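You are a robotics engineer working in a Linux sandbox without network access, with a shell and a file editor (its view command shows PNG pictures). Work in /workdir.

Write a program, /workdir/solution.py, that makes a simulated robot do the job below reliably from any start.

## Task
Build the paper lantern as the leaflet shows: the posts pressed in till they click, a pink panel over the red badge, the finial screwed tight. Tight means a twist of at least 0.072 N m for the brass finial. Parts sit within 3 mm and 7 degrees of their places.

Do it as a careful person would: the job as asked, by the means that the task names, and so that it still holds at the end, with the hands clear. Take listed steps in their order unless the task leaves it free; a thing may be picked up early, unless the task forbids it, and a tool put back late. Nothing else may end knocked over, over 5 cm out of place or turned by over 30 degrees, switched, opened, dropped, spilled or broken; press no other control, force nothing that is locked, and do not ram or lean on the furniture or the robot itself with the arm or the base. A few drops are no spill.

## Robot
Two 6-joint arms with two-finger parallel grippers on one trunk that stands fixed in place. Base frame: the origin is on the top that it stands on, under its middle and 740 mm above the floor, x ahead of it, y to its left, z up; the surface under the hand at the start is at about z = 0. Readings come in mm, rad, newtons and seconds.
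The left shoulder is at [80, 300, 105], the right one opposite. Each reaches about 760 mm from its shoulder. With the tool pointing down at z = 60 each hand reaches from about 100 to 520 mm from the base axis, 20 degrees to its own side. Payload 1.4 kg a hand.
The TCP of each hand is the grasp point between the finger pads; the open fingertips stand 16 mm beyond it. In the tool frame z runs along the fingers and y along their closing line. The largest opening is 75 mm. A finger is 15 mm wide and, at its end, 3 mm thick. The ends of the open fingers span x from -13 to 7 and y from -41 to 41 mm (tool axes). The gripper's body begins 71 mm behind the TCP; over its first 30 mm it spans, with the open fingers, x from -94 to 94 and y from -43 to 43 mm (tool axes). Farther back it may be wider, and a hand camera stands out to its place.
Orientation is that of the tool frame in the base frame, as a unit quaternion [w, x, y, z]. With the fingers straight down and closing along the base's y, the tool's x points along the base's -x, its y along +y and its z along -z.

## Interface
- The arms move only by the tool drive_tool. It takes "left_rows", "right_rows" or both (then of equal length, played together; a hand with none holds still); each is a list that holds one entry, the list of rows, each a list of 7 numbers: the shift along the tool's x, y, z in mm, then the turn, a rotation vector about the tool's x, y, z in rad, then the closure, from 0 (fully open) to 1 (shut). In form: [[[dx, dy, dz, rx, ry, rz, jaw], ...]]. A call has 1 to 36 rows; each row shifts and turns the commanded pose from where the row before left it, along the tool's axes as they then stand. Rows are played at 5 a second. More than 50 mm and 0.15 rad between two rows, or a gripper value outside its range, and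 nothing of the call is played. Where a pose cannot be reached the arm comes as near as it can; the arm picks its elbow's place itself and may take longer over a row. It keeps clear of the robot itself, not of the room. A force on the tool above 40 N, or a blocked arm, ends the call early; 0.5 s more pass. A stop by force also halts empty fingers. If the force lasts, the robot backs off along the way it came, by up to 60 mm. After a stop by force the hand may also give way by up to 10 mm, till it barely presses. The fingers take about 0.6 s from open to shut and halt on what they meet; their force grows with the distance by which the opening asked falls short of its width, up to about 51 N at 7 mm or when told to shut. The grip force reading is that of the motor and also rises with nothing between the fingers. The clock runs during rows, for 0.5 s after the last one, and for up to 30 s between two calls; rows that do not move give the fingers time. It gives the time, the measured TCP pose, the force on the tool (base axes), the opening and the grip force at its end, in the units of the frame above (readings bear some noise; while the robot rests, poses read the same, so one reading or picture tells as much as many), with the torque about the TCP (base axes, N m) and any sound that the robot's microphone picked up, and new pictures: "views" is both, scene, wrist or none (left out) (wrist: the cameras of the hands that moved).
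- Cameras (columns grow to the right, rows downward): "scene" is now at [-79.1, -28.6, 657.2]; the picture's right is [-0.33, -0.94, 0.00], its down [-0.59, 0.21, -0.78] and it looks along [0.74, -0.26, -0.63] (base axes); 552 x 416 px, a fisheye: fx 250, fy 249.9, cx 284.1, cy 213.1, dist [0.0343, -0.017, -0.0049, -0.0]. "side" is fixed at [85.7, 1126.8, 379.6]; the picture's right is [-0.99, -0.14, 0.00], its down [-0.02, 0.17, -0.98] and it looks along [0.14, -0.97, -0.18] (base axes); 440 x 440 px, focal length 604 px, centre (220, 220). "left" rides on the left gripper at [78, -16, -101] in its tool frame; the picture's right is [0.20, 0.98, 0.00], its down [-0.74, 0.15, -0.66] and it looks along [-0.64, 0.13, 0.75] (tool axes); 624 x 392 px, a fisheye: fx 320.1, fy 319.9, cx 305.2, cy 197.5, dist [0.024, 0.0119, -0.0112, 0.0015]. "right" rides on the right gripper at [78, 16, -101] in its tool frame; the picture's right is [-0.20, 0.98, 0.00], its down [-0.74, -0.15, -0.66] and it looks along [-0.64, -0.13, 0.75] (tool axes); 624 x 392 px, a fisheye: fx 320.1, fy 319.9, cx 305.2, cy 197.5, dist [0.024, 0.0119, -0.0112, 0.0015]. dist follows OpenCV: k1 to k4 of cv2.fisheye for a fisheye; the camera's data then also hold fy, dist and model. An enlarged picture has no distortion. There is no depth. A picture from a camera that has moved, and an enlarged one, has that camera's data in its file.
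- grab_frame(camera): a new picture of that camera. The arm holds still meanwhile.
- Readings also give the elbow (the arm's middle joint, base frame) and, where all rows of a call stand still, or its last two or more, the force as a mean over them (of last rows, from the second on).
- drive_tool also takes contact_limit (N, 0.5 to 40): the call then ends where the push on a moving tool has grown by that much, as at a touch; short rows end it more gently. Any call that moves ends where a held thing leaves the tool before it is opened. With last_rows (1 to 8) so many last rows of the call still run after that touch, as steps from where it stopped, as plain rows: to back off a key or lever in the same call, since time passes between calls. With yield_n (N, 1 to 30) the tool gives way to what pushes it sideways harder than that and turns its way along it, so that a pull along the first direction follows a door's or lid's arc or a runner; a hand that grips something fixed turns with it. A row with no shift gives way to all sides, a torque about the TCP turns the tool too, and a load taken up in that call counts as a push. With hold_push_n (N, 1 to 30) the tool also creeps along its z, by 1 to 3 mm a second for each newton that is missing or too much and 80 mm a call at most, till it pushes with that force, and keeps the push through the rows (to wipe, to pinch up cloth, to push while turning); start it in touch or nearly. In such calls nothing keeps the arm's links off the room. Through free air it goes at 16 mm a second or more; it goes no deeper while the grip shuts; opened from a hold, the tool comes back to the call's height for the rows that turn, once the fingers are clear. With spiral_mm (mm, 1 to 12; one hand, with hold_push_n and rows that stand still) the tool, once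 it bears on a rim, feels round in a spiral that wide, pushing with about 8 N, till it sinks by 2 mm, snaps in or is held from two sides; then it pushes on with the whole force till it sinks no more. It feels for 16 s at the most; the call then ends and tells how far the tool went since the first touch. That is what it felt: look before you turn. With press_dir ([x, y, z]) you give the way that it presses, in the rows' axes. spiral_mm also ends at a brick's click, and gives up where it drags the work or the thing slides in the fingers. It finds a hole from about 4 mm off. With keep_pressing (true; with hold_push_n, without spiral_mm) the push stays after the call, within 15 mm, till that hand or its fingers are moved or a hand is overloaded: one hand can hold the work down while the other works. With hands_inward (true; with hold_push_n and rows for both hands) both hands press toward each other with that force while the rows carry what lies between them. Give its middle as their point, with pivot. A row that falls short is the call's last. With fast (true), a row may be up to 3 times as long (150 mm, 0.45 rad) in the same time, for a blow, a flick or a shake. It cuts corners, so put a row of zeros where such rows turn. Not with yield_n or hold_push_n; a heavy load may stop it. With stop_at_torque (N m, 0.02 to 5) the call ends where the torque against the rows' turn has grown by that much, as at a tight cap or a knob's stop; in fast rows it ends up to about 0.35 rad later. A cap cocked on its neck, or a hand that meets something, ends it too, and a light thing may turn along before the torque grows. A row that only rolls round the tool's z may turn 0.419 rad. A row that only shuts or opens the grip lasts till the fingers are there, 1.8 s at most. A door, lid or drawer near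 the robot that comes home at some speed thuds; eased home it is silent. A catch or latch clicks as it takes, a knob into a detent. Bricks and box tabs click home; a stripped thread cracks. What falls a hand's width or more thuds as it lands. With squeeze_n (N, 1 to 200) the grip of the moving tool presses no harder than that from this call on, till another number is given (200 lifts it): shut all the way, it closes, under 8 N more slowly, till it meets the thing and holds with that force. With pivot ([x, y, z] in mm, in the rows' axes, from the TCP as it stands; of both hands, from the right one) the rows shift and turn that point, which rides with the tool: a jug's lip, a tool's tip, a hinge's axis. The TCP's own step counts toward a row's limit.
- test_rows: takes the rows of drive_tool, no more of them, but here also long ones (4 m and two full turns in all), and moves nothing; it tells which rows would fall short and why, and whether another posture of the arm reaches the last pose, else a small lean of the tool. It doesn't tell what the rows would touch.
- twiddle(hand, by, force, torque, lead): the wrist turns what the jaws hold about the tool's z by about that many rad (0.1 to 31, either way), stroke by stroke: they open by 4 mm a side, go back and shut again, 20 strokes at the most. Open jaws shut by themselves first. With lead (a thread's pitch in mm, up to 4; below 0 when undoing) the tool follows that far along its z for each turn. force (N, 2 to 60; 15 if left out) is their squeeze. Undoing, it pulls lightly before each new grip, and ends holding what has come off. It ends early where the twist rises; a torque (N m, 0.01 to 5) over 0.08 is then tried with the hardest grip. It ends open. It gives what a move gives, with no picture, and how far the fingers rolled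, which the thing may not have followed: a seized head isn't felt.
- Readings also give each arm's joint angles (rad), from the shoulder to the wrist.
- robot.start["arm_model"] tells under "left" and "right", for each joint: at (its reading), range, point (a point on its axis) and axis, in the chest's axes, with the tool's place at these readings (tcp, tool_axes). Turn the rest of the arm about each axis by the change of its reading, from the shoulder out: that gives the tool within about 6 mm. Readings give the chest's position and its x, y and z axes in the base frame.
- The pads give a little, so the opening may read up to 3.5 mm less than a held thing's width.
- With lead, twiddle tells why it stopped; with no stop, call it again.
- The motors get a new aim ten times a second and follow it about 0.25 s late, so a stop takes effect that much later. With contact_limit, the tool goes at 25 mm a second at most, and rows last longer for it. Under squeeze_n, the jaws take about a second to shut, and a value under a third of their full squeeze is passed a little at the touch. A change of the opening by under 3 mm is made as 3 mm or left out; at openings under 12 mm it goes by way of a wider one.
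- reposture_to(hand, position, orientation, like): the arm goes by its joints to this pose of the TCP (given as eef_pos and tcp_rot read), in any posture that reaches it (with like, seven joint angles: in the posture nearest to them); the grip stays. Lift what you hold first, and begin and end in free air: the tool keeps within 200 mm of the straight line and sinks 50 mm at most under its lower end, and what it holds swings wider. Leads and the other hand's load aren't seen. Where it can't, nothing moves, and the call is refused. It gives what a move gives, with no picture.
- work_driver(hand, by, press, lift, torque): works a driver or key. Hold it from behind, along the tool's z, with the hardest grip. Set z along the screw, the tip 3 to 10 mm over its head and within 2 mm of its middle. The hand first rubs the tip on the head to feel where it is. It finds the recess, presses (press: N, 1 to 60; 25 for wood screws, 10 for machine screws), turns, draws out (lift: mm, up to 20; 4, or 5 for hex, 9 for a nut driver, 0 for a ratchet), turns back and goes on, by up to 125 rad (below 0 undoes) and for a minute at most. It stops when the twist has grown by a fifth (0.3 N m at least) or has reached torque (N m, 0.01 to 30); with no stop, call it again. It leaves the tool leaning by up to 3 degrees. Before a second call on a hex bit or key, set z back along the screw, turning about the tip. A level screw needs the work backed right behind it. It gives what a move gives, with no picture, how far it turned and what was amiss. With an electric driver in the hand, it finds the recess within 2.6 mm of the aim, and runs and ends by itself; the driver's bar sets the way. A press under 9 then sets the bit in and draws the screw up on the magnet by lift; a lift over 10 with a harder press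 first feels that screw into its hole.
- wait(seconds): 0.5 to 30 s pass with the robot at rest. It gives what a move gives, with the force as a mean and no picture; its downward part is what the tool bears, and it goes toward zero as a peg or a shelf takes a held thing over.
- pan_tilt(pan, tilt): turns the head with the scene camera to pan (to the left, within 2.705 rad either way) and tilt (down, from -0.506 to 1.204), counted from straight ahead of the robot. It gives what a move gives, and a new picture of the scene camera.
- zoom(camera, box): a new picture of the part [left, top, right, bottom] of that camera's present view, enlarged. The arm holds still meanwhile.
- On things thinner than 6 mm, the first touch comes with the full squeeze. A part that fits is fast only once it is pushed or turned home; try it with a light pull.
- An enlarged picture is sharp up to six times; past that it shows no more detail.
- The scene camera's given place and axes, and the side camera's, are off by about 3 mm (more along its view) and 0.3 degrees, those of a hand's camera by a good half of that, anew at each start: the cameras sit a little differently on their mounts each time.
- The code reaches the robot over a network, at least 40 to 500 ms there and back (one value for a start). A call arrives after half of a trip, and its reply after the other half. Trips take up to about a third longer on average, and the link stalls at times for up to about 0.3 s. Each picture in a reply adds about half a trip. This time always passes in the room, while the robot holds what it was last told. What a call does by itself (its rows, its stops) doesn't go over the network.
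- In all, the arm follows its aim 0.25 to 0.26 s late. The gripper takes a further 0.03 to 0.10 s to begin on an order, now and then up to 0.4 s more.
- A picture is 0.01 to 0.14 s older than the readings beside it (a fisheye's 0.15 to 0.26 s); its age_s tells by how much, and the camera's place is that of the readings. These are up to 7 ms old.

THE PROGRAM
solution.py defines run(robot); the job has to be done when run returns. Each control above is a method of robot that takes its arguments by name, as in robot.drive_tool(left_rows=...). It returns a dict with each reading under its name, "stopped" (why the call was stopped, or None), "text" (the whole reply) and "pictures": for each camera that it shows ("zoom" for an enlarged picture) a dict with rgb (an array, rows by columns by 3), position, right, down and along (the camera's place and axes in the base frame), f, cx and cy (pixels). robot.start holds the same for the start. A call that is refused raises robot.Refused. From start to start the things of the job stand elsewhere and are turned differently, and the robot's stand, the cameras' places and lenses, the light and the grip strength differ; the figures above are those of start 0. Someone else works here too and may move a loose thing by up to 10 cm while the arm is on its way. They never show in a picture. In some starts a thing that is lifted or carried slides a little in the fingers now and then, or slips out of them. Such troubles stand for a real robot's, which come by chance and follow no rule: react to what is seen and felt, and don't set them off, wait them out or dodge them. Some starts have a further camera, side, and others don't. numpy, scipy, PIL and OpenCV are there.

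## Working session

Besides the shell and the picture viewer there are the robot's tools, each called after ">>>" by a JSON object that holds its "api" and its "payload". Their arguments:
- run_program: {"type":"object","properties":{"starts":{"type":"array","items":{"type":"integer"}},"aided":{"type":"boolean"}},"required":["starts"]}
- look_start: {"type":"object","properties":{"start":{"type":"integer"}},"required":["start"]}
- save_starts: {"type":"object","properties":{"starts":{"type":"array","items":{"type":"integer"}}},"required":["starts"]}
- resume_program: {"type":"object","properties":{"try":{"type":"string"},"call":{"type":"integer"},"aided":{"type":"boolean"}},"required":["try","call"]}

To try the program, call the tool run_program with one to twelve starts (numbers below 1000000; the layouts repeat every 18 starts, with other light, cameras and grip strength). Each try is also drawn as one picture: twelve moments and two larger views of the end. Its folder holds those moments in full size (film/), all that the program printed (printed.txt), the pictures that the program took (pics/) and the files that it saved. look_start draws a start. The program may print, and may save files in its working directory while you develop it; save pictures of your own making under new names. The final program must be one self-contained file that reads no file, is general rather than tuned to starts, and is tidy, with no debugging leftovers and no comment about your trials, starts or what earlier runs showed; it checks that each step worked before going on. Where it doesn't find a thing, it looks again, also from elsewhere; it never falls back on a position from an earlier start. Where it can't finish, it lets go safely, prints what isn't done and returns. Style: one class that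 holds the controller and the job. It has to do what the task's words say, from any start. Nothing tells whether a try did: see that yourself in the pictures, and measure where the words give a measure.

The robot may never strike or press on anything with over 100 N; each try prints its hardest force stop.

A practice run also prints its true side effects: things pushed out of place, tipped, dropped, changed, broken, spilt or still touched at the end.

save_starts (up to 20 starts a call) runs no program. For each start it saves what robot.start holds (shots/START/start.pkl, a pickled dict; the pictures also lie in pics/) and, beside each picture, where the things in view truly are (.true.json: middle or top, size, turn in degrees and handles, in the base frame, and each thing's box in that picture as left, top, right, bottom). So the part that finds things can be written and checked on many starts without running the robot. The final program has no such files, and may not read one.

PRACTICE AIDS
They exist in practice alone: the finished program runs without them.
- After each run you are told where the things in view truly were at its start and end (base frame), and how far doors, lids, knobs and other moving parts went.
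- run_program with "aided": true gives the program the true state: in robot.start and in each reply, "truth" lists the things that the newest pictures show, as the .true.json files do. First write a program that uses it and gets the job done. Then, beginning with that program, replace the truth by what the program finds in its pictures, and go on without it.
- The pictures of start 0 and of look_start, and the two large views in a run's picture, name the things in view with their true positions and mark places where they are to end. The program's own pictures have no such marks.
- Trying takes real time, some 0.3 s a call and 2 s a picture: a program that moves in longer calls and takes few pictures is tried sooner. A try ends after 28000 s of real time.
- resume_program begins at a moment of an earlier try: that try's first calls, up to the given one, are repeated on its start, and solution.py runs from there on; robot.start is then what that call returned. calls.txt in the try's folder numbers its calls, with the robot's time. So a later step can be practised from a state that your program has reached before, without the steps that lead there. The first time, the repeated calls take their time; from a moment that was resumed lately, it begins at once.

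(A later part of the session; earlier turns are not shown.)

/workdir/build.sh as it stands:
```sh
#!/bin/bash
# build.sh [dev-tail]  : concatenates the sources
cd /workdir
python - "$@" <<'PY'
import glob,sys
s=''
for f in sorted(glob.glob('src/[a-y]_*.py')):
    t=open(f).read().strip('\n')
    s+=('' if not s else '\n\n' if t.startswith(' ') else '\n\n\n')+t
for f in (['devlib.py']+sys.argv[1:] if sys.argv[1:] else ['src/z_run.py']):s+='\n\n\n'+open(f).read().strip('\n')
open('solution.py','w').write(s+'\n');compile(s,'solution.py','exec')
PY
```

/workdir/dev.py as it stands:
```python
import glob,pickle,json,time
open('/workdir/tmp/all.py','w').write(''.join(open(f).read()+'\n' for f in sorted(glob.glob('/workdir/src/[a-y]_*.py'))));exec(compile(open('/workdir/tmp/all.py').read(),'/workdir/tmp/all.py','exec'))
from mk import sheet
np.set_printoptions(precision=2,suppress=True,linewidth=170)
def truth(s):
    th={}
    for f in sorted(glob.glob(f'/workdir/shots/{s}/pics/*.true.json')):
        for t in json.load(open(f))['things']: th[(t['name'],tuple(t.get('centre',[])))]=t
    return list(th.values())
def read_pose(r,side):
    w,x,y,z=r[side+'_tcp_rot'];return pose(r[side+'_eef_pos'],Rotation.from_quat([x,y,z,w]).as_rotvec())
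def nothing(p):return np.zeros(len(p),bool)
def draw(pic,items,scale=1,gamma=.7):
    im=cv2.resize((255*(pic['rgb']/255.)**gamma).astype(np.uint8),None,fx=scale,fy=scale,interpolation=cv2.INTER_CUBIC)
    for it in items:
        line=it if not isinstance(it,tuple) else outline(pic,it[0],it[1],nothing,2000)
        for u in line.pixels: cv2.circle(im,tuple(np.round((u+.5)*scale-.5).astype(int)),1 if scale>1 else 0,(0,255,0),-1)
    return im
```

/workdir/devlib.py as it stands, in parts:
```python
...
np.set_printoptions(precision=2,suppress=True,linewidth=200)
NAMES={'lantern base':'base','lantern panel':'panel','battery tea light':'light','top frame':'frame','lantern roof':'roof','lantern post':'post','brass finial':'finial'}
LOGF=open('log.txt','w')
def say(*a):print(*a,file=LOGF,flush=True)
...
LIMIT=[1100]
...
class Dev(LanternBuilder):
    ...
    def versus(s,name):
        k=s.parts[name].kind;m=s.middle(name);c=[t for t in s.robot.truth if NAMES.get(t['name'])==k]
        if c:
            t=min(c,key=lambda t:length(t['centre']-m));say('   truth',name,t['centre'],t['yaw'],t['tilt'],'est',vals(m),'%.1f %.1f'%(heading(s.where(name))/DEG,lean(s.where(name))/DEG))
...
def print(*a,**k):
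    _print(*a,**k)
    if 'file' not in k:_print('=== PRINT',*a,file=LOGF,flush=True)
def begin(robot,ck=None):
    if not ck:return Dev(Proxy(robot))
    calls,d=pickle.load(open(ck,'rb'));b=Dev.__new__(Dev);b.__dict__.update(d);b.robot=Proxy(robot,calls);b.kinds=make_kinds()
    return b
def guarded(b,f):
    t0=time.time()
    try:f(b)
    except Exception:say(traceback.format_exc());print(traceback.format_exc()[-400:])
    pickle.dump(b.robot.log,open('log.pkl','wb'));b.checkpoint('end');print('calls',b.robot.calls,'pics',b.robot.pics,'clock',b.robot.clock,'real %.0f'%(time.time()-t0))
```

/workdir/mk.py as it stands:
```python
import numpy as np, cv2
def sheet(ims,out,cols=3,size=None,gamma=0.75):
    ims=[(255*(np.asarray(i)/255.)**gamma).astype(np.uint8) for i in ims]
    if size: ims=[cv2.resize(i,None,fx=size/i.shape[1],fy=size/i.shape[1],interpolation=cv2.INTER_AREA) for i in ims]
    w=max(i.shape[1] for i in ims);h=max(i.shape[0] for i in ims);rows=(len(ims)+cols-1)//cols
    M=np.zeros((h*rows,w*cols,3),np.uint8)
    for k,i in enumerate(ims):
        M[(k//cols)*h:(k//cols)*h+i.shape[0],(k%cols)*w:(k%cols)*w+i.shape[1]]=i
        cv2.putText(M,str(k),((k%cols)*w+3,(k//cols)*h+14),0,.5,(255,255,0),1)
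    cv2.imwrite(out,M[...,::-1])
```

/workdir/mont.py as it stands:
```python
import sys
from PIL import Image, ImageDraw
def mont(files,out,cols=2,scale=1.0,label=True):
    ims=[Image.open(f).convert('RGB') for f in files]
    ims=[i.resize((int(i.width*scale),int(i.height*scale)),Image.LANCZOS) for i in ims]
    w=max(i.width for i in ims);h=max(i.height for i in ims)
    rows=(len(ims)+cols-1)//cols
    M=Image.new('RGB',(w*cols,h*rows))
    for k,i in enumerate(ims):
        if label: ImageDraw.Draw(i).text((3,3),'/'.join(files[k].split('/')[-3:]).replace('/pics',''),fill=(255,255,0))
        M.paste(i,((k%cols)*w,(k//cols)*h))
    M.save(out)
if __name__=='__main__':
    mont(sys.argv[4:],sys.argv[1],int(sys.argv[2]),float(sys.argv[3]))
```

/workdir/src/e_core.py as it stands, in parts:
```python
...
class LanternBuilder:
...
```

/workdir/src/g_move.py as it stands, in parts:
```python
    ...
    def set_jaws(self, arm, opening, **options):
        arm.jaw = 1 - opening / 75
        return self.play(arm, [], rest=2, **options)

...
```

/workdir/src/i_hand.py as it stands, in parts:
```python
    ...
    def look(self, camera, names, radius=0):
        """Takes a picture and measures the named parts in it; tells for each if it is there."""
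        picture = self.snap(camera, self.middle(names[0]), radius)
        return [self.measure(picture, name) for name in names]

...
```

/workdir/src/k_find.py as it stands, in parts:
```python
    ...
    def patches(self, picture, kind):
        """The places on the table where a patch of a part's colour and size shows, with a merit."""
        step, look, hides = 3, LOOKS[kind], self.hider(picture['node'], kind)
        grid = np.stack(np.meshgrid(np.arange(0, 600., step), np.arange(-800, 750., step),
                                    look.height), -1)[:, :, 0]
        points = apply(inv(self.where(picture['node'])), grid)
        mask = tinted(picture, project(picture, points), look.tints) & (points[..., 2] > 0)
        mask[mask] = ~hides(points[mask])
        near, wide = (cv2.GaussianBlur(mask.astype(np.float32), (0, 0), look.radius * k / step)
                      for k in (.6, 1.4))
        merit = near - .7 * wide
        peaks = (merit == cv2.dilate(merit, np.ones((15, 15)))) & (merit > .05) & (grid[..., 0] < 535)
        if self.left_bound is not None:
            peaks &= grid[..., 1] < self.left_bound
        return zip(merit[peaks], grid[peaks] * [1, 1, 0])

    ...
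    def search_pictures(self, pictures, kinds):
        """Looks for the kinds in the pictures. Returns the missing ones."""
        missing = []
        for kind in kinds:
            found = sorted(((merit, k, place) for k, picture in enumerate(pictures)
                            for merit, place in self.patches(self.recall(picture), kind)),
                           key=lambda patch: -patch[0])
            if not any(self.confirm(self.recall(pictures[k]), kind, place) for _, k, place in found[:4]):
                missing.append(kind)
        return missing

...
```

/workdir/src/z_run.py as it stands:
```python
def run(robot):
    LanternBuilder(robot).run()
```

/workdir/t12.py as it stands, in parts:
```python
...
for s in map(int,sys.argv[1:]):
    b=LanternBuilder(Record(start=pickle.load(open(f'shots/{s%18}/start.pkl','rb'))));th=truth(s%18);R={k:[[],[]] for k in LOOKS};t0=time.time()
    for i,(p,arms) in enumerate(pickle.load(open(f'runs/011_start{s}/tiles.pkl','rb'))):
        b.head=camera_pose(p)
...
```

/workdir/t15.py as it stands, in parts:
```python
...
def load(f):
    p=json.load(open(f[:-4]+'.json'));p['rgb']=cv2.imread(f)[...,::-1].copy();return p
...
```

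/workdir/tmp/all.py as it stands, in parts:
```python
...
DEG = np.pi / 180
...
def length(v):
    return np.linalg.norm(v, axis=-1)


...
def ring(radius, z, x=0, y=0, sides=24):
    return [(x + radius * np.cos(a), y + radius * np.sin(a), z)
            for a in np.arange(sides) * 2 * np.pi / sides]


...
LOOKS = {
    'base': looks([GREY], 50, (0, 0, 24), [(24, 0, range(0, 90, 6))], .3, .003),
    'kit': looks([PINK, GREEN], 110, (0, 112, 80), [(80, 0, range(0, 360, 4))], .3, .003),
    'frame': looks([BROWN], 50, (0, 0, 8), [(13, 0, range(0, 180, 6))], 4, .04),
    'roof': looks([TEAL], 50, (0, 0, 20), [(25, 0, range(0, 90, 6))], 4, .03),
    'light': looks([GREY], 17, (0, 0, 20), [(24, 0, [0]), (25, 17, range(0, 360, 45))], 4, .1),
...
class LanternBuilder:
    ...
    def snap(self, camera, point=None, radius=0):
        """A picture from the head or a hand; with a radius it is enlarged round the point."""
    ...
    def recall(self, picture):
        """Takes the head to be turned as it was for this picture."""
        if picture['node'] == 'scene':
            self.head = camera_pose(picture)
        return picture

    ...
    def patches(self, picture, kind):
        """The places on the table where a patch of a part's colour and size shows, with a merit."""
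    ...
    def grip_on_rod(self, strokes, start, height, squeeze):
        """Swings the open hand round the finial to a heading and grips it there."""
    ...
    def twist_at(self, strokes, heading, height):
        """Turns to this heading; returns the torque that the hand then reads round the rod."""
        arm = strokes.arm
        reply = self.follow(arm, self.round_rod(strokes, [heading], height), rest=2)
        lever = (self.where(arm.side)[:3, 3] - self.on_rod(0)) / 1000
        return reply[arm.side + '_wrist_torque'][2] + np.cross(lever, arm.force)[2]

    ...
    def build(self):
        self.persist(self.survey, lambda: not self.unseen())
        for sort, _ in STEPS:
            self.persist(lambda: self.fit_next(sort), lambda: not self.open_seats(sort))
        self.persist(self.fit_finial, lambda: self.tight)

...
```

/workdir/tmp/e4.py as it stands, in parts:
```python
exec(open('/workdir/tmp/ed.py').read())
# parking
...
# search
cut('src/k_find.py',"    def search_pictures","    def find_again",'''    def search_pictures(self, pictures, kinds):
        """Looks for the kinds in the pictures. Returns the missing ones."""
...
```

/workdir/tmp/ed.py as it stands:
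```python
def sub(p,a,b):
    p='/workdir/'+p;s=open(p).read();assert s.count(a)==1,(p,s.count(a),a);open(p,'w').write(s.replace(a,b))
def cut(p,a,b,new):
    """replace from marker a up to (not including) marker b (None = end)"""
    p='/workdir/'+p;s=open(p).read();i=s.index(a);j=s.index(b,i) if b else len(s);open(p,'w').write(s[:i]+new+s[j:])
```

View /workdir/tmp/m.png

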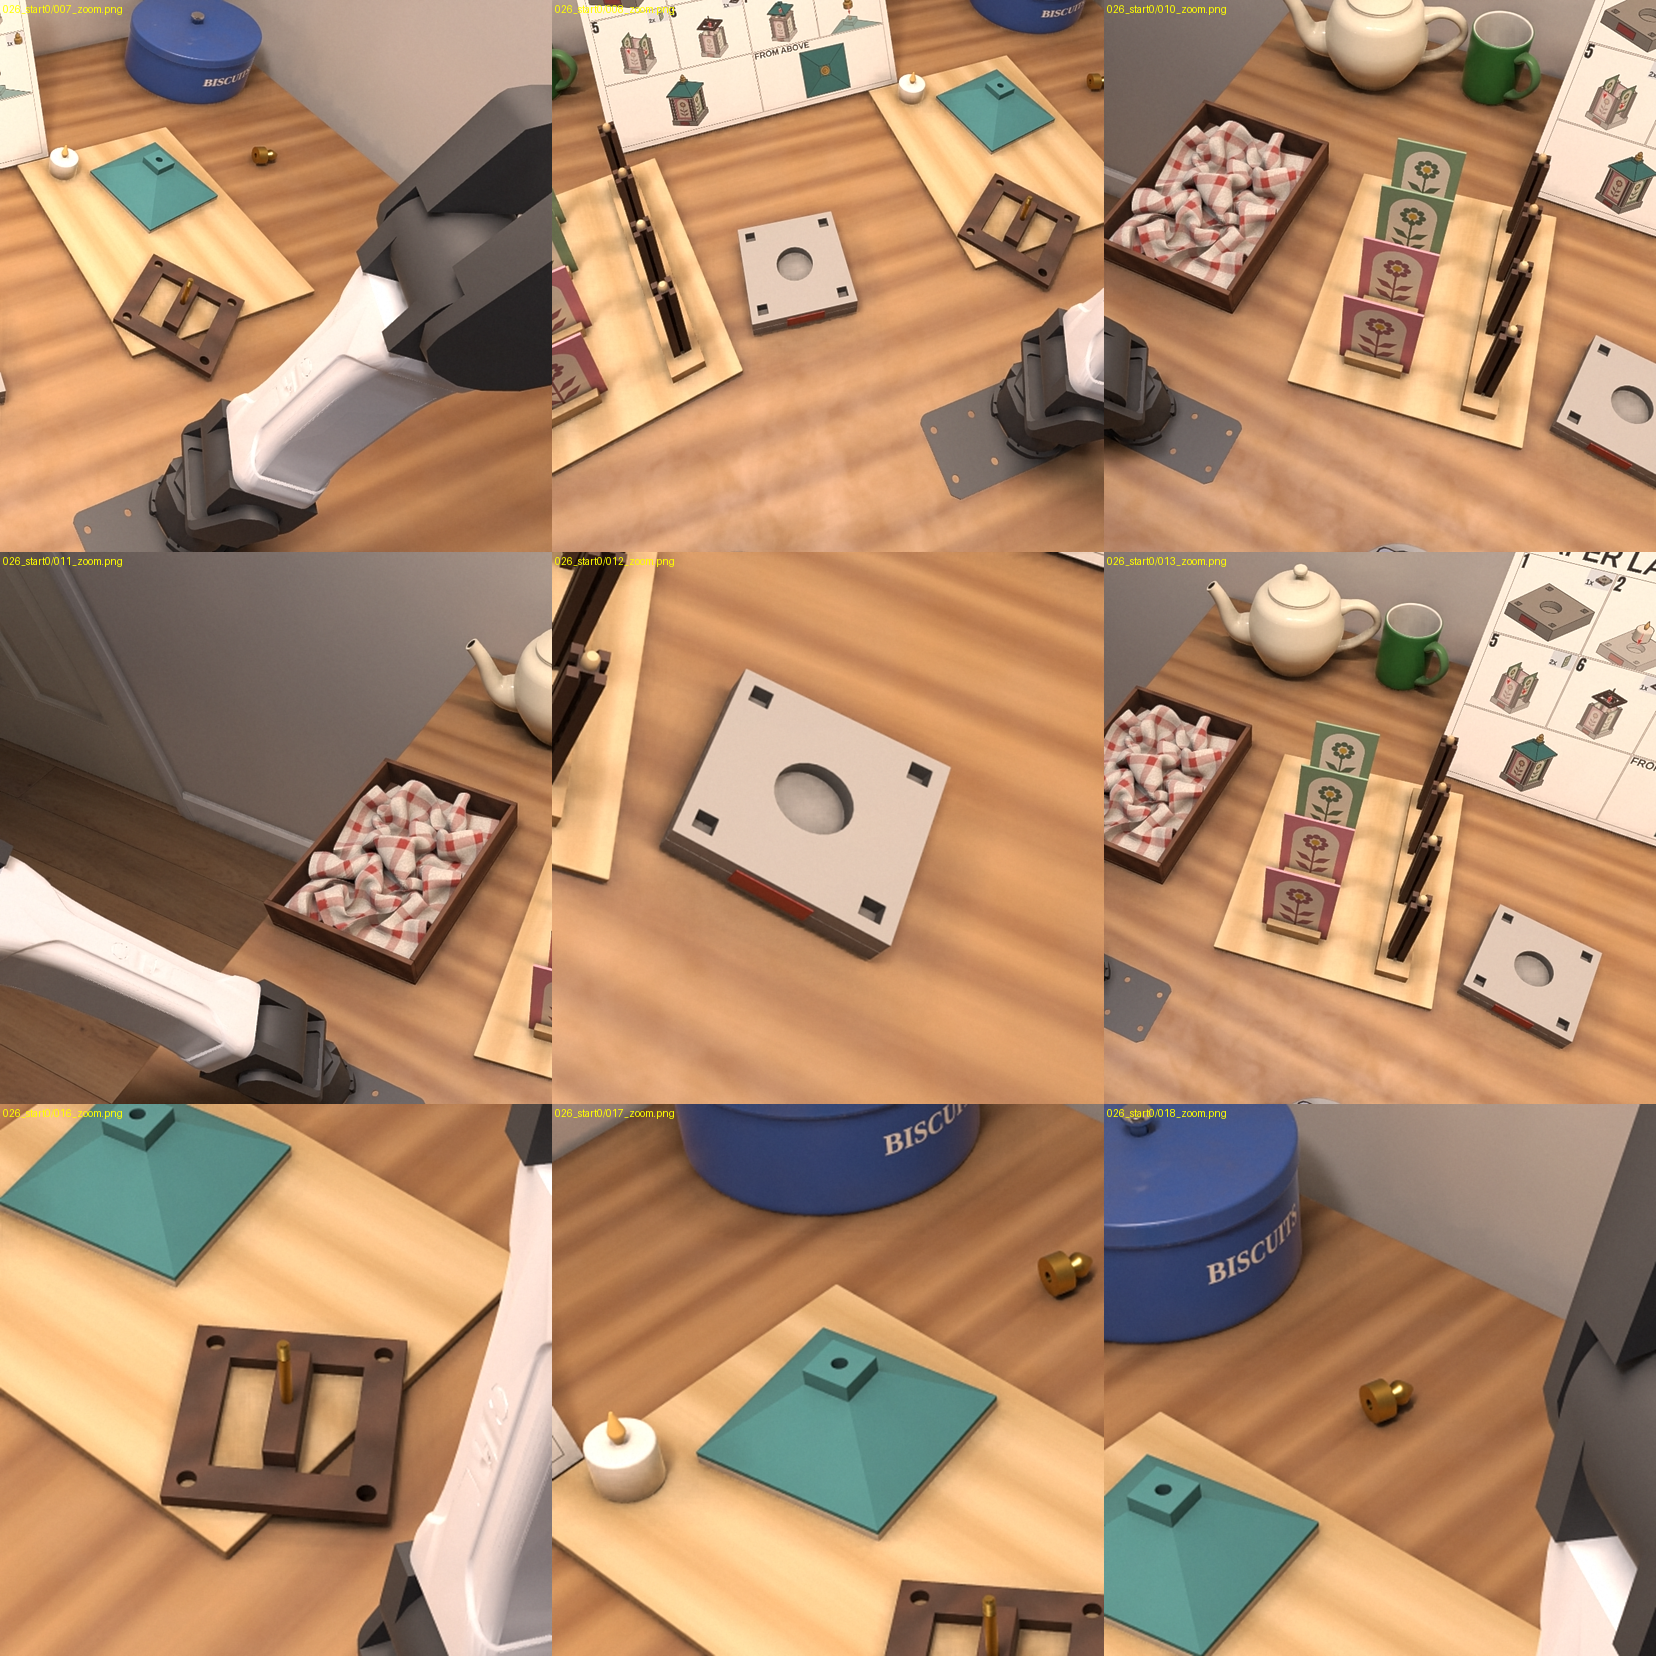

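```bash
cd /workdir && cat t15.py | head -30; grep -l "tiles.pkl" *.py; cat > t19.py <<'E'
exec(open('dev.py').read())
import sys
NAMES={'lantern base':'base','battery tea light':'light','top frame':'frame','lantern roof':'roof','brass finial':'finial'}
class R:pass
def loadpic(f):
    d=json.load(open(f[:-4]+'.json'));d['rgb']=cv2.imread(f)[...,::-1].copy();d['node']='scene';return d
for run in sorted(glob.glob('runs/011_start*')):
    s=int(run.split('start')[1]);r=R();r.start=pickle.load(open(f'shots/{s%18}/start.pkl','rb'))
    b=LanternBuilder(r);tiles=pickle.load(open(run+'/tiles.pkl','rb'));th={NAMES[t['name']]:np.array(t['centre']) for t in truth(s%18) if t['name'] in NAMES}
    out=[]
    for kind in ('base','light','frame','roof','finial'):
        if kind not in th:continue
        c=[]
        for pic,arms in tiles[:4]:
            for side,(q,w) in arms.items():b.arms[side].q=q;b.arms[side].width=w
            pic['node']='scene';b.recall(pic);c+=list(b.patches(pic,kind))
        c.sort(key=lambda p:-p[0]);ok=[length((p-th[kind])[:2])<LOOKS[kind].radius*.7+14 for m,p in c]
        out.append('%s %s'%(kind,'%d:%.2f/%.2f'%(ok.index(True),c[ok.index(True)][0],max([m for (m,p),o in zip(c,ok) if not o],default=0)) if any(ok) else '-'))
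    print(s,*out,sep=' | ')
E
python t19.py
```

```text
exec(open('dev.py').read())
def pics_by_call(run):
    L=pickle.load(open(f'runs/{run}/log.pkl','rb'))
    files=sorted(f for f in glob.glob(f'runs/{run}/pics/*.png') if not f.split('/')[-1].startswith('000'))
    calls=[(n,name) for n,name,k,r in L if name in('zoom','grab_frame','pan_tilt')]
    assert len(files)==len(calls),(len(files),len(calls))
    return {n:f for (n,_),f in zip(calls,files)}
def load(f):
    p=json.load(open(f[:-4]+'.json'));p['rgb']=cv2.imread(f)[...,::-1].copy();return p
if __name__=='__main__':
    S=make_shape([box(-37.5,37.5,-1,1,0,110)],step=2)
    outs=[]
    for run,call,mid,yaw in [('023_start0',231,(309,-141,200),-97),('023_start0',239,(314,-141,198),-95),('022_start3',263,(304,169,203),179),('022_start3',290,(309,256,202),179)]:
        p=load(pics_by_call(run)[call]);C=camera_pose(p)
        W=pose(mid,(0,0,yaw*DEG))@raised(-55)
        hid=lambda P:apply(inv(W)@C,P)[:,2]>92
        f=fit_outline(p,S,inv(C)@W,np.diag([4,4,4,.02,.02,.02])**2,hid,12)
        side=np.sign(inv(f.T)[1,3])
        g=np.stack(np.meshgrid(np.arange(-40,40,.125),[side],np.arange(112,-2,-.125)),-1)[0].transpose(1,0,2)
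        uv=project(p,apply(f.T,g)).astype(np.float32)
        im=cv2.remap(p['rgb'],uv[...,0],uv[...,1],cv2.INTER_CUBIC);outs.append(im)
        gr=cv2.GaussianBlur(im.astype(np.float32),(0,0),2)
        row=gr[int((112-18)*8):int((112-13)*8)].mean(0);d=length(np.diff(row,axis=0))
        pk=lambda d,a,b:a+d[a:b].argmax()+.5
        print(run,call,'score %.2f'%f.score,'x edges',[pk(d,a,b)/8-40 for a,b in((0,50),(80,160),(480,560),(590,639))])
        col=gr[:,int(18*8):int(22*8)].mean(1);d=length(np.diff(col,axis=0))
        print('   z edges',[112-pk(d,a,b)/8 for a,b in((870,911),(760,860))])
    cv2.imwrite('tmp/m.png',cv2.resize(np.hstack(outs),None,fx=.6,fy=.6)[...,::-1])
ex5.py
t10.py
t11.py
t12.py
t13.py
t14.py
18 | base 0:0.61/0.52 | light 5:0.52/0.58 | frame - | roof - | finial -
19 | base 0:0.61/0.53 | light - | frame - | roof 0:0.40/0.00 | finial 0:0.63/0.11
21 | base 1:0.54/0.55 | light 2:0.58/0.60 | frame 1:0.34/0.37 | roof 0:0.65/0.00 | finial 0:0.59/0.16
22 | base 0:0.61/0.52 | light - | frame - | roof - | finial -
23 | base 2:0.43/0.55 | light 0:0.61/0.58 | frame 0:0.40/0.37 | roof 0:0.65/0.00 | finial 0:0.58/0.17
24 | base 0:0.60/0.52 | light - | frame - | roof 0:0.62/0.00 | finial -
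26 | base 1:0.47/0.55 | light 3:0.59/0.60 | frame 0:0.38/0.36 | roof 0:0.65/0.27 | finial 0:0.62/0.18
27 | base 1:0.51/0.55 | light 3:0.56/0.60 | frame 1:0.28/0.40 | roof 0:0.64/0.00 | finial 0:0.63/0.26
28 | base 0:0.61/0.59 | light - | frame - | roof 0:0.46/0.00 | finial -
33 | base 0:0.61/0.52 | light - | frame - | roof - | finial 0:0.59/0.11
```

```bash
cd /workdir && cat > tmp/e5.py <<'E'
exec(open('/workdir/tmp/ed.py').read())
cut('src/k_find.py',"        near, wide = (cv2.GaussianBlur","        peaks =",'''        near = cv2.GaussianBlur(mask.astype(np.float32), (0, 0), look.radius * .5 / step)
        around = np.sort([np.roll(near, np.int64(spot[:2]), (0, 1))
                          for spot in ring(2 * look.radius / step, 0, sides=8)], 0)
        merit = near - around[:6].mean(0)
''')
E
python tmp/e5.py; cat >> t19.py <<'E'
r=R();r.start=pickle.load(open('shots/0/start.pkl','rb'));b=LanternBuilder(r)
for f in ('007','008'):
    pic=loadpic(f'runs/026_start0/pics/{f}_zoom.png');b.arms['right'].q=np.array([-1.5,.15,1.2,1.2,0,0]);b.recall(pic)
    print([('%.2f'%m,p[:2].astype(int).tolist()) for m,p in sorted(b.patches(pic,'light'),key=lambda p:-p[0])[:8]])
E
python t19.py
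```

```text
18 | base 6:0.84/0.96 | light 7:0.74/0.83 | frame - | roof - | finial -
19 | base 2:0.84/0.94 | light - | frame - | roof 0:0.60/0.00 | finial 0:0.88/0.18
21 | base 1:0.78/0.83 | light 4:0.83/0.88 | frame 1:0.50/0.56 | roof 0:0.89/0.00 | finial 0:0.80/0.24
22 | base 3:0.84/0.93 | light - | frame - | roof - | finial -
23 | base 2:0.64/0.83 | light 1:0.87/0.88 | frame 0:0.57/0.55 | roof 0:0.89/0.00 | finial 0:0.82/0.27
24 | base 7:0.84/0.96 | light - | frame - | roof 0:0.88/0.00 | finial -
26 | base 2:0.70/0.91 | light 3:0.84/0.89 | frame 0:0.54/0.53 | roof 0:0.89/0.43 | finial 0:0.86/0.28
27 | base 1:0.74/0.83 | light 5:0.81/0.84 | frame 1:0.41/0.59 | roof 0:0.90/0.00 | finial 0:0.88/0.40
28 | base 3:0.84/0.96 | light - | frame - | roof 0:0.70/0.00 | finial -
33 | base 1:0.84/0.94 | light - | frame - | roof - | finial 0:0.85/0.18
[('0.90', [480, -800]), ('0.89', [507, -797]), ('0.88', [72, -221]), ('0.82', [474, -386]), ('0.77', [507, -326]), ('0.54', [66, -560]), ('0.37', [54, -494]), ('0.13', [408, -416])]
[('0.84', [72, -218]), ('0.83', [42, -212]), ('0.80', [477, -386]), ('0.69', [510, 13]), ('0.68', [510, -317]), ('0.65', [507, -92]), ('0.65', [306, -173]), ('0.64', [309, -101])]
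```

```bash
cd /workdir && cat > tmp/e5.py <<'E'
exec(open('/workdir/tmp/ed.py').read())
cut('src/k_find.py',"        near = cv2.GaussianBlur(mask","        if self.left_bound is not None:\n            peaks",'''        near = cv2.GaussianBlur(mask.astype(np.float32), (0, 0), look.radius * .5 / step)
        r = int(2 * look.radius / step)
        padded = np.pad(near, r, 'edge')
        around = np.sort([np.roll(padded, np.int64(spot[:2]), (0, 1))[r:-r, r:-r]
                          for spot in ring(r, 0, sides=8)], 0)
        merit = near - around[:7].mean(0)
        x, y = grid[..., 0], grid[..., 1]
        peaks = (merit == cv2.dilate(merit, np.ones((15, 15)))) & (merit > .1)
        peaks &= (x < 535) & (y > -765) & ((x > 100) | (abs(abs(y) - 300) > 120))
''')
sub('src/k_find.py',"peaks &= grid[..., 1] < self.left_bound","peaks &= y < self.left_bound")
sub('src/k_find.py',"in found[:4])","in found[:6])")
E
python tmp/e5.py; python t19.py
```

```text
18 | base 0:0.84/0.66 | light 5:0.67/0.71 | frame - | roof - | finial -
19 | base 0:0.83/0.77 | light - | frame - | roof 0:0.60/0.00 | finial 0:0.87/0.18
21 | base 1:0.78/0.81 | light 0:0.79/0.79 | frame 1:0.47/0.56 | roof 0:0.89/0.00 | finial 0:0.78/0.24
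22 | base 0:0.84/0.61 | light - | frame - | roof - | finial -
23 | base 2:0.63/0.81 | light 0:0.82/0.78 | frame 0:0.56/0.55 | roof 0:0.89/0.00 | finial 0:0.81/0.27
24 | base 0:0.83/0.63 | light - | frame - | roof 0:0.87/0.00 | finial -
26 | base 1:0.70/0.81 | light 1:0.80/0.80 | frame 1:0.52/0.53 | roof 0:0.89/0.43 | finial 0:0.85/0.28
27 | base 1:0.73/0.81 | light 0:0.78/0.74 | frame 1:0.39/0.59 | roof 0:0.89/0.00 | finial 0:0.86/0.39
28 | base 0:0.83/0.81 | light - | frame - | roof 0:0.69/0.00 | finial -
33 | base 0:0.84/0.63 | light - | frame - | roof - | finial 0:0.84/0.18
[('0.74', [477, -386]), ('0.63', [507, -326]), ('0.53', [66, -563]), ('0.35', [54, -494]), ('0.13', [408, -416])]
[('0.74', [477, -389]), ('0.55', [507, 13]), ('0.54', [507, -314]), ('0.52', [507, -92]), ('0.50', [507, -41]), ('0.49', [303, -173]), ('0.48', [306, -101]), ('0.47', [507, -224])]
```

```bash
cd /workdir && cat > ex9.py <<'E'
LIMIT[0]=800
def job(b):
    b.build();print('built')
    st=b.strokes;arm=st.arm
    for k in range(2):
        start,*hs=st.headings.mean()+np.arange(24,-25,-4)*DEG
        b.grip_on_rod(st,start,0,50)
        for h in hs:
            b.twist_at(st,h,-3);b.snap(arm.side);b.versus('finial');say([(t['name'],t['yaw']) for t in b.robot.truth if t['name'] in('lantern base','lantern roof')])
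            if 'crack' in b.heard:break
        b.set_jaws(arm,33)
        if 'crack' in b.heard:print('CRACK');break
def run(robot):guarded(begin(robot),job)
E
./build.sh ex9.py
```

```text
(no output)
```

>>> {"api": "run_program", "payload": {"starts": [40,45], "aided": true}}

```text
start 40: the program ran to its end; ended at 550 s after 316 calls; force stops 0; side effects: lantern panel2 is still touched; picture: runs/027_start40/film.png
truly, at the start (base frame, mm): lantern base middle [277.0, -168.0, 13.0], turned -82.0 degrees; lantern panel middle [234.0, 116.0, 63.0], turned -96.0 degrees; lantern panel middle [373.0, 102.0, 63.0], turned -96.0 degrees; lantern panel middle [304.0, 109.0, 63.0], turned -96.0 degrees; lantern panel middle [443.0, 95.0, 63.0], turned -96.0 degrees; battery tea light middle [349.0, -667.0, 24.0], turned -109.0 degrees; top frame middle [199.0, -443.0, 39.0], turned -47.0 degrees; lantern roof middle [430.0, -405.0, 34.0], turned -90.0 degrees; lantern post middle [221.0, 5.0, 77.0], turned -96.0 degrees; lantern post middle [291.0, -2.0, 77.0], turned -96.0 degrees; lantern post middle [360.0, -9.0, 77.0], turned -96.0 degrees; lantern post middle [430.0, -16.0, 77.0], turned -96.0 degrees; brass finial middle [293.0, -565.0, 20.0], turned -74.0 degrees; tea towel middle [326.0, 367.0, 21.0], its own corners [[207.0, 438.0, 7.0], [207.0, 282.0, 19.0], [443.0, 296.0, 7.0], [443.0, 437.0, 7.0]], 32% lying open; linen tray middle [325.0, 365.0, 20.0], turned -90.0 degrees; roof board middle [355.0, -450.0, 4.0], turned -90.0 degrees
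truly, at the end (base frame, mm): lantern base middle [276.0, -168.0, 13.0], turned -82.0 degrees; lantern panel middle [277.0, -168.0, 71.0], turned -82.0 degrees; lantern panel middle [374.0, 102.0, 63.0], turned -96.0 degrees; lantern panel middle [435.0, -353.0, 235.0], turned 171.0 degrees; lantern panel middle [443.0, 95.0, 63.0], turned -96.0 degrees; battery tea light middle [278.0, -168.0, 38.0], turned -26.0 degrees; top frame middle [199.0, -443.0, 39.0], turned -47.0 degrees; lantern roof middle [430.0, -405.0, 34.0], turned -90.0 degrees; lantern post middle [314.0, -119.0, 81.0], turned -173.0 degrees; lantern post middle [229.0, -131.0, 81.0], turned -172.0 degrees; lantern post middle [240.0, -216.0, 81.0], turned -172.0 degrees; lantern post middle [325.0, -205.0, 81.0], turned -82.0 degrees; brass finial middle [293.0, -565.0, 20.0], turned -74.0 degrees; roof board middle [355.0, -450.0, 4.0], turned -90.0 degrees; leaflet middle [619.0, -191.0, 133.0], turned -91.0 degrees; tea towel middle [326.0, 367.0, 21.0], its own corners [[207.0, 438.0, 7.0], [207.0, 282.0, 19.0], [443.0, 296.0, 7.0], [443.0, 437.0, 7.0]], 32% lying open
the left camera does not find the base
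the left camera does not find the base
the left camera does not find the base
the pink panel 1 sits badly
the base is not where it was
cannot find the base
on.py", line 1938, in recover
    self.find_again(self.nodes[name], place)
    ~~~~~~~~~~~~~~~^^^^^^^^^^^^^^^^^^^^^^^^^
  File "solution.py", line 1640, in find_again
    return self.find([part.kind], near)
           ~~~~~~~~~^^^^^^^^^^^^^^^^^^^
  File "solution.py", line 1635, in find
    raise Setback('cannot find the ' + ', the '.join(kinds), weight=3)
<run_path>.Setback: cannot find the base

calls 316 pics 114 clock 549.6 real 695

start 45: the simulator could not run this start; take another
```

```bash
cd /workdir; grep -E "===|placed|truth|lower|lined|sighted|SLOT|heard" runs/027_start40/log.txt | cut -c1-150 | head -120
```

```text
#34 t66 === pick light right tilt 8 z 29
#43 t83 === place light
#48 t92 === MOVED light 0.5 -0.4 1.3 | 1.2 1.3 0.2
#48 t92    sighted True rel -0.5 2.0 21.4 | 1.7 1.7 0.5
   truth light [275.0, -167.0, 59.0] -25.0 2 est 273.0 -168.7 58.9 83.1 2.4
#50 t97    lined [0. 0.] rel -0.2 -0.2 17.0 | 0.0 -0.1 0.2
#51 t99    lower (1,) rel -1.1 0.5 4.3 | 0.1 0.0 0.1
#52 t100    lower (np.float64(1.5),) rel -1.1 0.5 4.3 | 0.1 0.0 0.1
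#56 t103 placed light -0.7 -0.3 -0.1 | 0.1 -0.1 0.0
   truth light [277.0, -169.0, 38.0] -26.0 0 est 274.2 -170.2 37.4 82.6 0.3
#56 t103 === pick post 1 right tilt 8 z 88
#65 t118 === place post 1
#69 t122    sighted True rel 0.2 -2.9 18.9 | -0.4 0.2 0.3
   truth post 1 [311.0, -120.0, 100.0] -172.0 0 est 309.0 -122.4 99.5 -82.1 0.6
#74 t133    lined [0. 0.] rel -0.8 0.6 13.3 | 0.1 0.1 -0.2
#75 t135    lower (0,) rel 0.7 0.5 0.9 | 0.1 -0.2 -0.0
#76 t136    lower (np.int64(0),) rel 0.5 0.4 0.6 | 0.1 -0.1 -0.0
   #79 drive_tool ['heard: snap']
#84 t144 placed post 1 0.1 0.1 0.0 | -0.2 0.1 -0.2
   truth post 1 [314.0, -119.0, 81.0] -172.0 0 est 311.8 -121.8 80.6 -82.5 0.2
#84 t144 === pick post 2 right tilt 8 z 88
#92 t158 === place post 2
#95 t161    sighted True rel 1.7 -2.2 18.0 | -0.4 -1.0 0.1
   truth post 2 [227.0, -132.0, 99.0] -172.0 1 est 224.4 -134.1 98.6 -82.3 0.9
#98 t169    lined [0. 0.] rel -0.5 0.1 15.2 | -0.1 0.0 -0.0
#99 t171    lower (0,) rel 0.4 0.7 0.7 | 0.2 0.0 0.1
#100 t172    lower (np.int64(0),) rel -0.6 0.3 1.1 | 0.2 0.0 -0.0
   #103 drive_tool ['heard: snap']
#108 t180 placed post 2 0.1 0.2 0.1 | -0.1 0.0 0.0
   truth post 2 [229.0, -131.0, 81.0] -172.0 0 est 226.3 -133.3 80.7 -82.3 0.1
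#108 t180 === pick post 3 right tilt 12 z 88
#116 t194 === place post 3
#120 t200    sighted True rel 0.8 -2.3 20.4 | -0.6 0.1 0.0
   truth post 3 [239.0, -217.0, 101.0] -172.0 0 est 235.9 -219.8 100.9 -82.3 0.7
#125 t211    lined [0. 0.] rel 0.2 -0.1 14.6 | -0.0 -0.1 -0.5
#126 t213    lower (0,) rel 0.1 0.0 1.6 | 0.2 0.1 -0.0
#127 t214    lower (np.int64(0),) rel 0.1 -0.3 1.3 | 0.0 0.1 -0.1
   #128 drive_tool ['heard: snap']
#133 t220 placed post 3 0.3 0.2 0.1 | -0.2 0.0 -0.0
   truth post 3 [240.0, -216.0, 81.0] -172.0 0 est 237.7 -219.0 80.5 -82.3 0.2
#133 t220 === pick post 4 right tilt 20 z 88
#142 t235 === place post 4
#145 t237    sighted True rel -3.2 -0.7 19.1 | -0.2 1.0 -0.1
   truth post 4 [323.0, -205.0, 100.0] -82.0 1 est 320.7 -208.0 99.6 7.5 1.0
#148 t245    lined [0. 0.] rel -0.2 -0.2 13.9 | 0.0 0.0 0.3
#149 t247    lower (0,) rel 0.2 -0.3 0.8 | -0.0 -0.0 -0.0
#150 t248    lower (np.int64(0),) rel 0.3 -0.3 0.8 | -0.0 -0.0 -0.0
   #153 drive_tool ['heard: snap']
#158 t256 placed post 4 0.2 -0.3 -0.0 | 0.1 0.2 -0.1
   truth post 4 [325.0, -205.0, 81.0] -82.0 0 est 323.1 -207.6 80.4 7.5 0.3
=== PRINT the left camera does not find the base
=== PRINT the left camera does not find the base
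=== PRINT the left camera does not find the base
#223 t383 === pick pink panel 1 left tilt 48 z 95
#232 t397 === place pink panel 1
#236 t402 === MOVED pink panel 1 2.2 0.5 0.5 | 0.2 -0.9 0.2
#236 t402    sighted True rel -0.9 -2.4 131.0 | 0.2 -9.8 0.4
   truth pink panel 1 [230.0, -163.0, 211.0] -82.0 10 est 228.5 -166.1 211.2 -82.0 9.7
#241 t413    lined [0. 0.] rel 1.0 -0.7 120.2 | -0.2 -8.8 -0.1
#242 t416    SLOT True rel 0.2 0.4 101.2 | 0.3 -2.9 -0.3
#243 t417    lower (82,) rel 0.5 0.1 84.4 | 0.2 -0.6 -0.1
#244 t420    lower (52,) rel -0.7 -0.2 51.2 | 0.1 0.3 -0.0
#245 t421    lower (26,) rel 0.0 -0.1 21.5 | 0.1 0.0 0.1
#246 t423    lower (np.int64(3),) rel -0.1 0.2 4.5 | 0.2 -0.4 -0.1
#250 t426 === MOVED base 0.1 11.9 -0.0 | 0.0 -0.0 -0.0
#250 t426 === MOVED pink panel 1 2.3 -5.8 -8.1 | -0.7 0.5 -0.0
=== PRINT the pink panel 1 sits badly
#252 t434 === pick pink panel 1 right tilt 20 z 96
#262 t454 === place pink panel 1
#263 t459    lower (122,) rel -0.0 2.2 123.6 | 11.8 6.2 -0.0
#267 t462 === MOVED pink panel 1 -3.9 -0.1 2.0 | -0.0 0.7 0.2
#267 t462    sighted True rel 22.6 14.2 143.8 | 15.5 14.9 -14.0
   truth pink panel 1 [247.0, -206.0, 222.0] -95.0 21 est 246.7 -208.9 221.0 -94.7 21.5
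#270 t467    sighted True rel -0.2 -3.7 135.8 | 15.5 14.7 1.4
   truth pink panel 1 [229.0, -187.0, 214.0] -79.0 21 est 228.3 -190.2 213.0 -79.1 21.4
#273 t474    lined [0. 0.] rel -0.4 -2.1 124.9 | 14.4 13.9 1.2
#274 t477    SLOT True rel 1.6 0.0 101.2 | 5.6 4.4 0.2
#275 t479    lower (82,) rel 0.0 -0.1 79.9 | 0.8 0.4 0.2
#276 t481    lower (52,) rel 1.4 -1.0 51.0 | -0.1 -0.3 -0.1
#277 t482    lower (26,) rel 0.4 -0.5 26.2 | 0.4 0.1 0.5
#278 t484    lower (np.int64(3),) rel 1.1 -1.5 4.0 | -0.2 0.0 -0.2
#282 t487 placed pink panel 1 0.0 0.0 0.0 | 0.0 0.0 0.0
   truth pink panel 1 [277.0, -168.0, 71.0] -82.0 37 est 244.5 -174.1 81.0 -82.5 0.0
#283 t497 === pick pink panel 2 right tilt 20 z 68
#293 t512 === place pink panel 2
#297 t518 === LOSE base
   truth base [276.0, -168.0, 13.0] -82.0 0 est 287.2 -168.5 13.0 -82.5 0.0
=== PRINT the base is not where it was
=== PRINT cannot find the base
=== PRINT on.py", line 1938, in recover
=== PRINT calls 316 pics 114 clock 549.6 real 695
```

View /workdir/runs/027_start40/film.png

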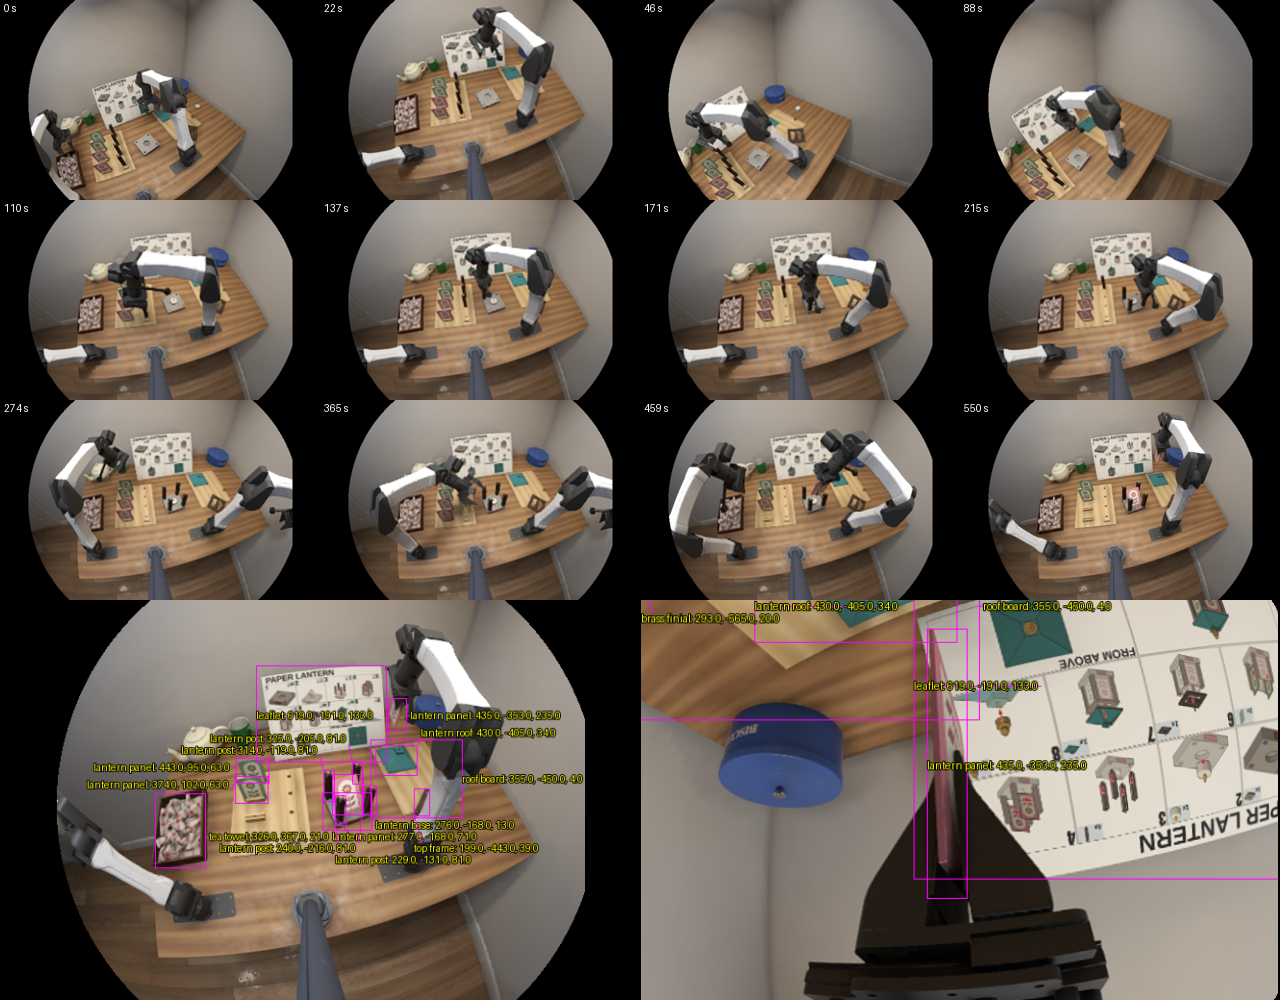

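```bash
cd /workdir && grep -E "^   #250 " runs/027_start40/log.txt | cut -c1-150; awk '/placed post 4/,/=== pick pink panel 1 left/' runs/027_start40/log.txt | grep -E "see left camera base|PRINT" | cut -c1-130; ls runs/027_start40/fit_1[6-9]* runs/027_start40/fit_2[0-2]* | tr '\n' ' '; python mont.py tmp/m.png 3 0.8 runs/027_start40/fit_250*.jpg $(ls runs/027_start40/fit_1[6-9]*l.jpg | head -7)
```

```text
   #250 t426 see scene base True sc 0.86 sh 407 su 6 d 0.1 11.9 -0.0 | 0.0 -0.0 -0.0 cpu 0.49
   #250 t426 see left camera base False sc 0.23 sh 103 su 0 d -0.0 0.0 0.0 | -0.0 0.0 0.0 cpu 0.18
   #250 t426 see scene post 2 False sc 0.30 sh 429 su 0 d 0.0 -0.0 0.0 | -0.0 0.0 0.0 cpu 0.05
   #250 t426 see scene post 3 False sc 0.39 sh 573 su 1 d 0.0 0.0 0.0 | 0.0 -0.0 0.0 cpu 0.05
   #250 t426 see scene post 4 False sc 0.22 sh 113 su 0 d -0.0 0.0 0.0 | 0.0 0.0 0.0 cpu 0.05
   #250 t426 see left camera post 1 False sc 0.30 sh 979 su 1 d -0.0 0.0 0.0 | 0.0 -0.0 0.0 cpu 0.09
   #250 t426 see left camera post 2 False sc 0.28 sh 827 su 0 d 0.0 -0.0 -0.0 | -0.0 -0.0 -0.0 cpu 0.09
   #250 t426 see left camera post 3 False sc 0.32 sh 526 su 4 d 0.0 0.0 0.0 | 0.0 -0.0 -0.0 cpu 0.07
   #250 t426 see left camera post 4 True sc 0.83 sh 747 su 51 d -7.6 -3.4 0.0 | 0.0 0.1 -0.9 cpu 0.07
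   #250 t426 see scene pink panel 1 True sc 0.82 sh 807 su 12 d 2.4 -6.3 -8.1 | -0.7 0.5 0.0 cpu 0.40
   #163 t277 see left camera base False sc 0.56 sh 400 su 4 d 0.0 0.0 0.0 | 0.0 -0.0 0.0 cpu 0.90
   #165 t280 see left camera base False sc 0.54 sh 439 su 3 d -0.0 0.0 -0.0 | 0.0 0.0 -0.0 cpu 0.90
   #167 t283 see left camera base False sc 0.51 sh 461 su 4 d 0.0 -0.0 0.0 | -0.0 -0.0 0.0 cpu 0.94
   #169 t286 see left camera base False sc 0.51 sh 524 su 3 d -0.0 0.0 -0.0 | -0.0 0.0 0.0 cpu 0.89
   #171 t290 see left camera base False sc 0.57 sh 239 su 0 d 0.0 -0.0 0.0 | 0.0 0.0 -0.0 cpu 0.79
   #173 t294 see left camera base False sc 0.51 sh 461 su 2 d 0.0 0.0 0.0 | -0.0 0.0 0.0 cpu 0.86
   #175 t296 see left camera base False sc 0.47 sh 464 su 3 d -0.0 0.0 0.0 | 0.0 -0.0 -0.0 cpu 0.85
   #177 t299 see left camera base False sc 0.45 sh 501 su 3 d 0.0 -0.0 0.0 | -0.0 0.0 0.0 cpu 0.98
=== PRINT the left camera does not find the base
   #179 t304 see left camera base False sc 0.43 sh 517 su 3 d 0.0 0.0 -0.0 | -0.0 0.0 -0.0 cpu 0.92
   #181 t309 see left camera base False sc 0.56 sh 334 su 3 d 0.0 -0.0 0.0 | 0.0 -0.0 -0.0 cpu 0.82
   #183 t312 see left camera base False sc 0.54 sh 521 su 4 d 0.0 0.0 0.0 | -0.0 -0.0 -0.0 cpu 0.89
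   #185 t315 see left camera base False sc 0.46 sh 517 su 2 d 0.0 0.0 0.0 | -0.0 -0.0 0.0 cpu 0.86
   #187 t318 see left camera base False sc 0.61 sh 424 su 3 d 0.0 0.0 0.0 | -0.0 0.0 -0.0 cpu 0.80
   #189 t322 see left camera base False sc 0.49 sh 513 su 4 d 0.0 -0.0 0.0 | -0.0 0.0 0.0 cpu 0.91
   #191 t324 see left camera base False sc 0.53 sh 463 su 2 d 0.0 0.0 0.0 | -0.0 0.0 0.0 cpu 0.92
   #193 t327 see left camera base False sc 0.54 sh 372 su 1 d -0.0 0.0 0.0 | -0.0 -0.0 -0.0 cpu 0.85
=== PRINT the left camera does not find the base
   #195 t330 see left camera base False sc 0.48 sh 501 su 4 d 0.0 -0.0 0.0 | -0.0 -0.0 0.0 cpu 0.87
   #197 t333 see left camera base False sc 0.48 sh 555 su 4 d -0.0 0.0 0.0 | 0.0 -0.0 -0.0 cpu 1.02
   #199 t336 see left camera base False sc 0.50 sh 432 su 3 d -0.0 -0.0 -0.0 | -0.0 0.0 0.0 cpu 0.88
   #201 t339 see left camera base False sc 0.54 sh 535 su 3 d 0.0 -0.0 0.0 | 0.0 0.0 -0.0 cpu 0.91
   #203 t342 see left camera base False sc 0.51 sh 381 su 3 d -0.0 -0.0 -0.0 | 0.0 -0.0 -0.0 cpu 0.80
   #205 t345 see left camera base False sc 0.56 sh 538 su 4 d -0.0 0.0 0.0 | -0.0 0.0 0.0 cpu 0.88
   #207 t348 see left camera base False sc 0.54 sh 509 su 4 d -0.0 -0.0 0.0 | 0.0 -0.0 -0.0 cpu 0.88
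   #209 t351 see left camera base False sc 0.55 sh 504 su 2 d -0.0 0.0 0.0 | -0.0 0.0 -0.0 cpu 0.95
=== PRINT the left camera does not find the base
   #211 t356 see left camera base True sc 0.63 sh 465 su 3 d -13.8 12.8 -2.7 | 1.7 2.2 -1.3 cpu 0.90
   #214 t365 see left camera base True sc 0.82 sh 450 su 1 d -2.1 -0.6 -1.1 | 0.0 -0.0 0.0 cpu 0.30
   #216 t369 see left camera base False sc 0.59 sh 366 su 0 d 0.0 -0.0 0.0 | -0.0 -0.0 -0.0 cpu 0.63
   #218 t372 see left camera base True sc 0.67 sh 258 su 0 d 0.1 -0.0 -0.4 | -0.0 -0.0 0.0 cpu 0.49
   #220 t376 see left camera base False sc 0.50 sh 356 su 2 d -0.0 0.0 -0.0 | 0.0 0.0 0.0 cpu 0.38
   #223 t383 see left camera base True sc 0.68 sh 411 su 1 d 0.9 -0.8 0.8 | -0.1 -0.2 -0.1 cpu 0.49
runs/027_start40/fit_163l.jpg runs/027_start40/fit_165l.jpg runs/027_start40/fit_167l.jpg runs/027_start40/fit_169l.jpg runs/027_start40/fit_171l.jpg runs/027_start40/fit_173l.jpg runs/027_start40/fit_175l.jpg runs/027_start40/fit_177l.jpg runs/027_start40/fit_179l.jpg runs/027_start40/fit_181l.jpg runs/027_start40/fit_183l.jpg runs/027_start40/fit_185l.jpg runs/027_start40/fit_187l.jpg runs/027_start40/fit_189l.jpg runs/027_start40/fit_191l.jpg runs/027_start40/fit_193l.jpg runs/027_start40/fit_195l.jpg runs/027_start40/fit_197l.jpg runs/027_start40/fit_199l.jpg runs/027_start40/fit_201l.jpg runs/027_start40/fit_203l.jpg runs/027_start40/fit_205l.jpg runs/027_start40/fit_207l.jpg runs/027_start40/fit_209l.jpg runs/027_start40/fit_211l.jpg runs/027_start40/fit_214l.jpg runs/027_start40/fit_216l.jpg runs/027_start40/fit_218l.jpg runs/027_start40/fit_220l.jpg runs/027_start40/fit_223l.jpg runs/027_start40/fit_226l.jpg runs/027_start40/fit_229l.jpg 
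```

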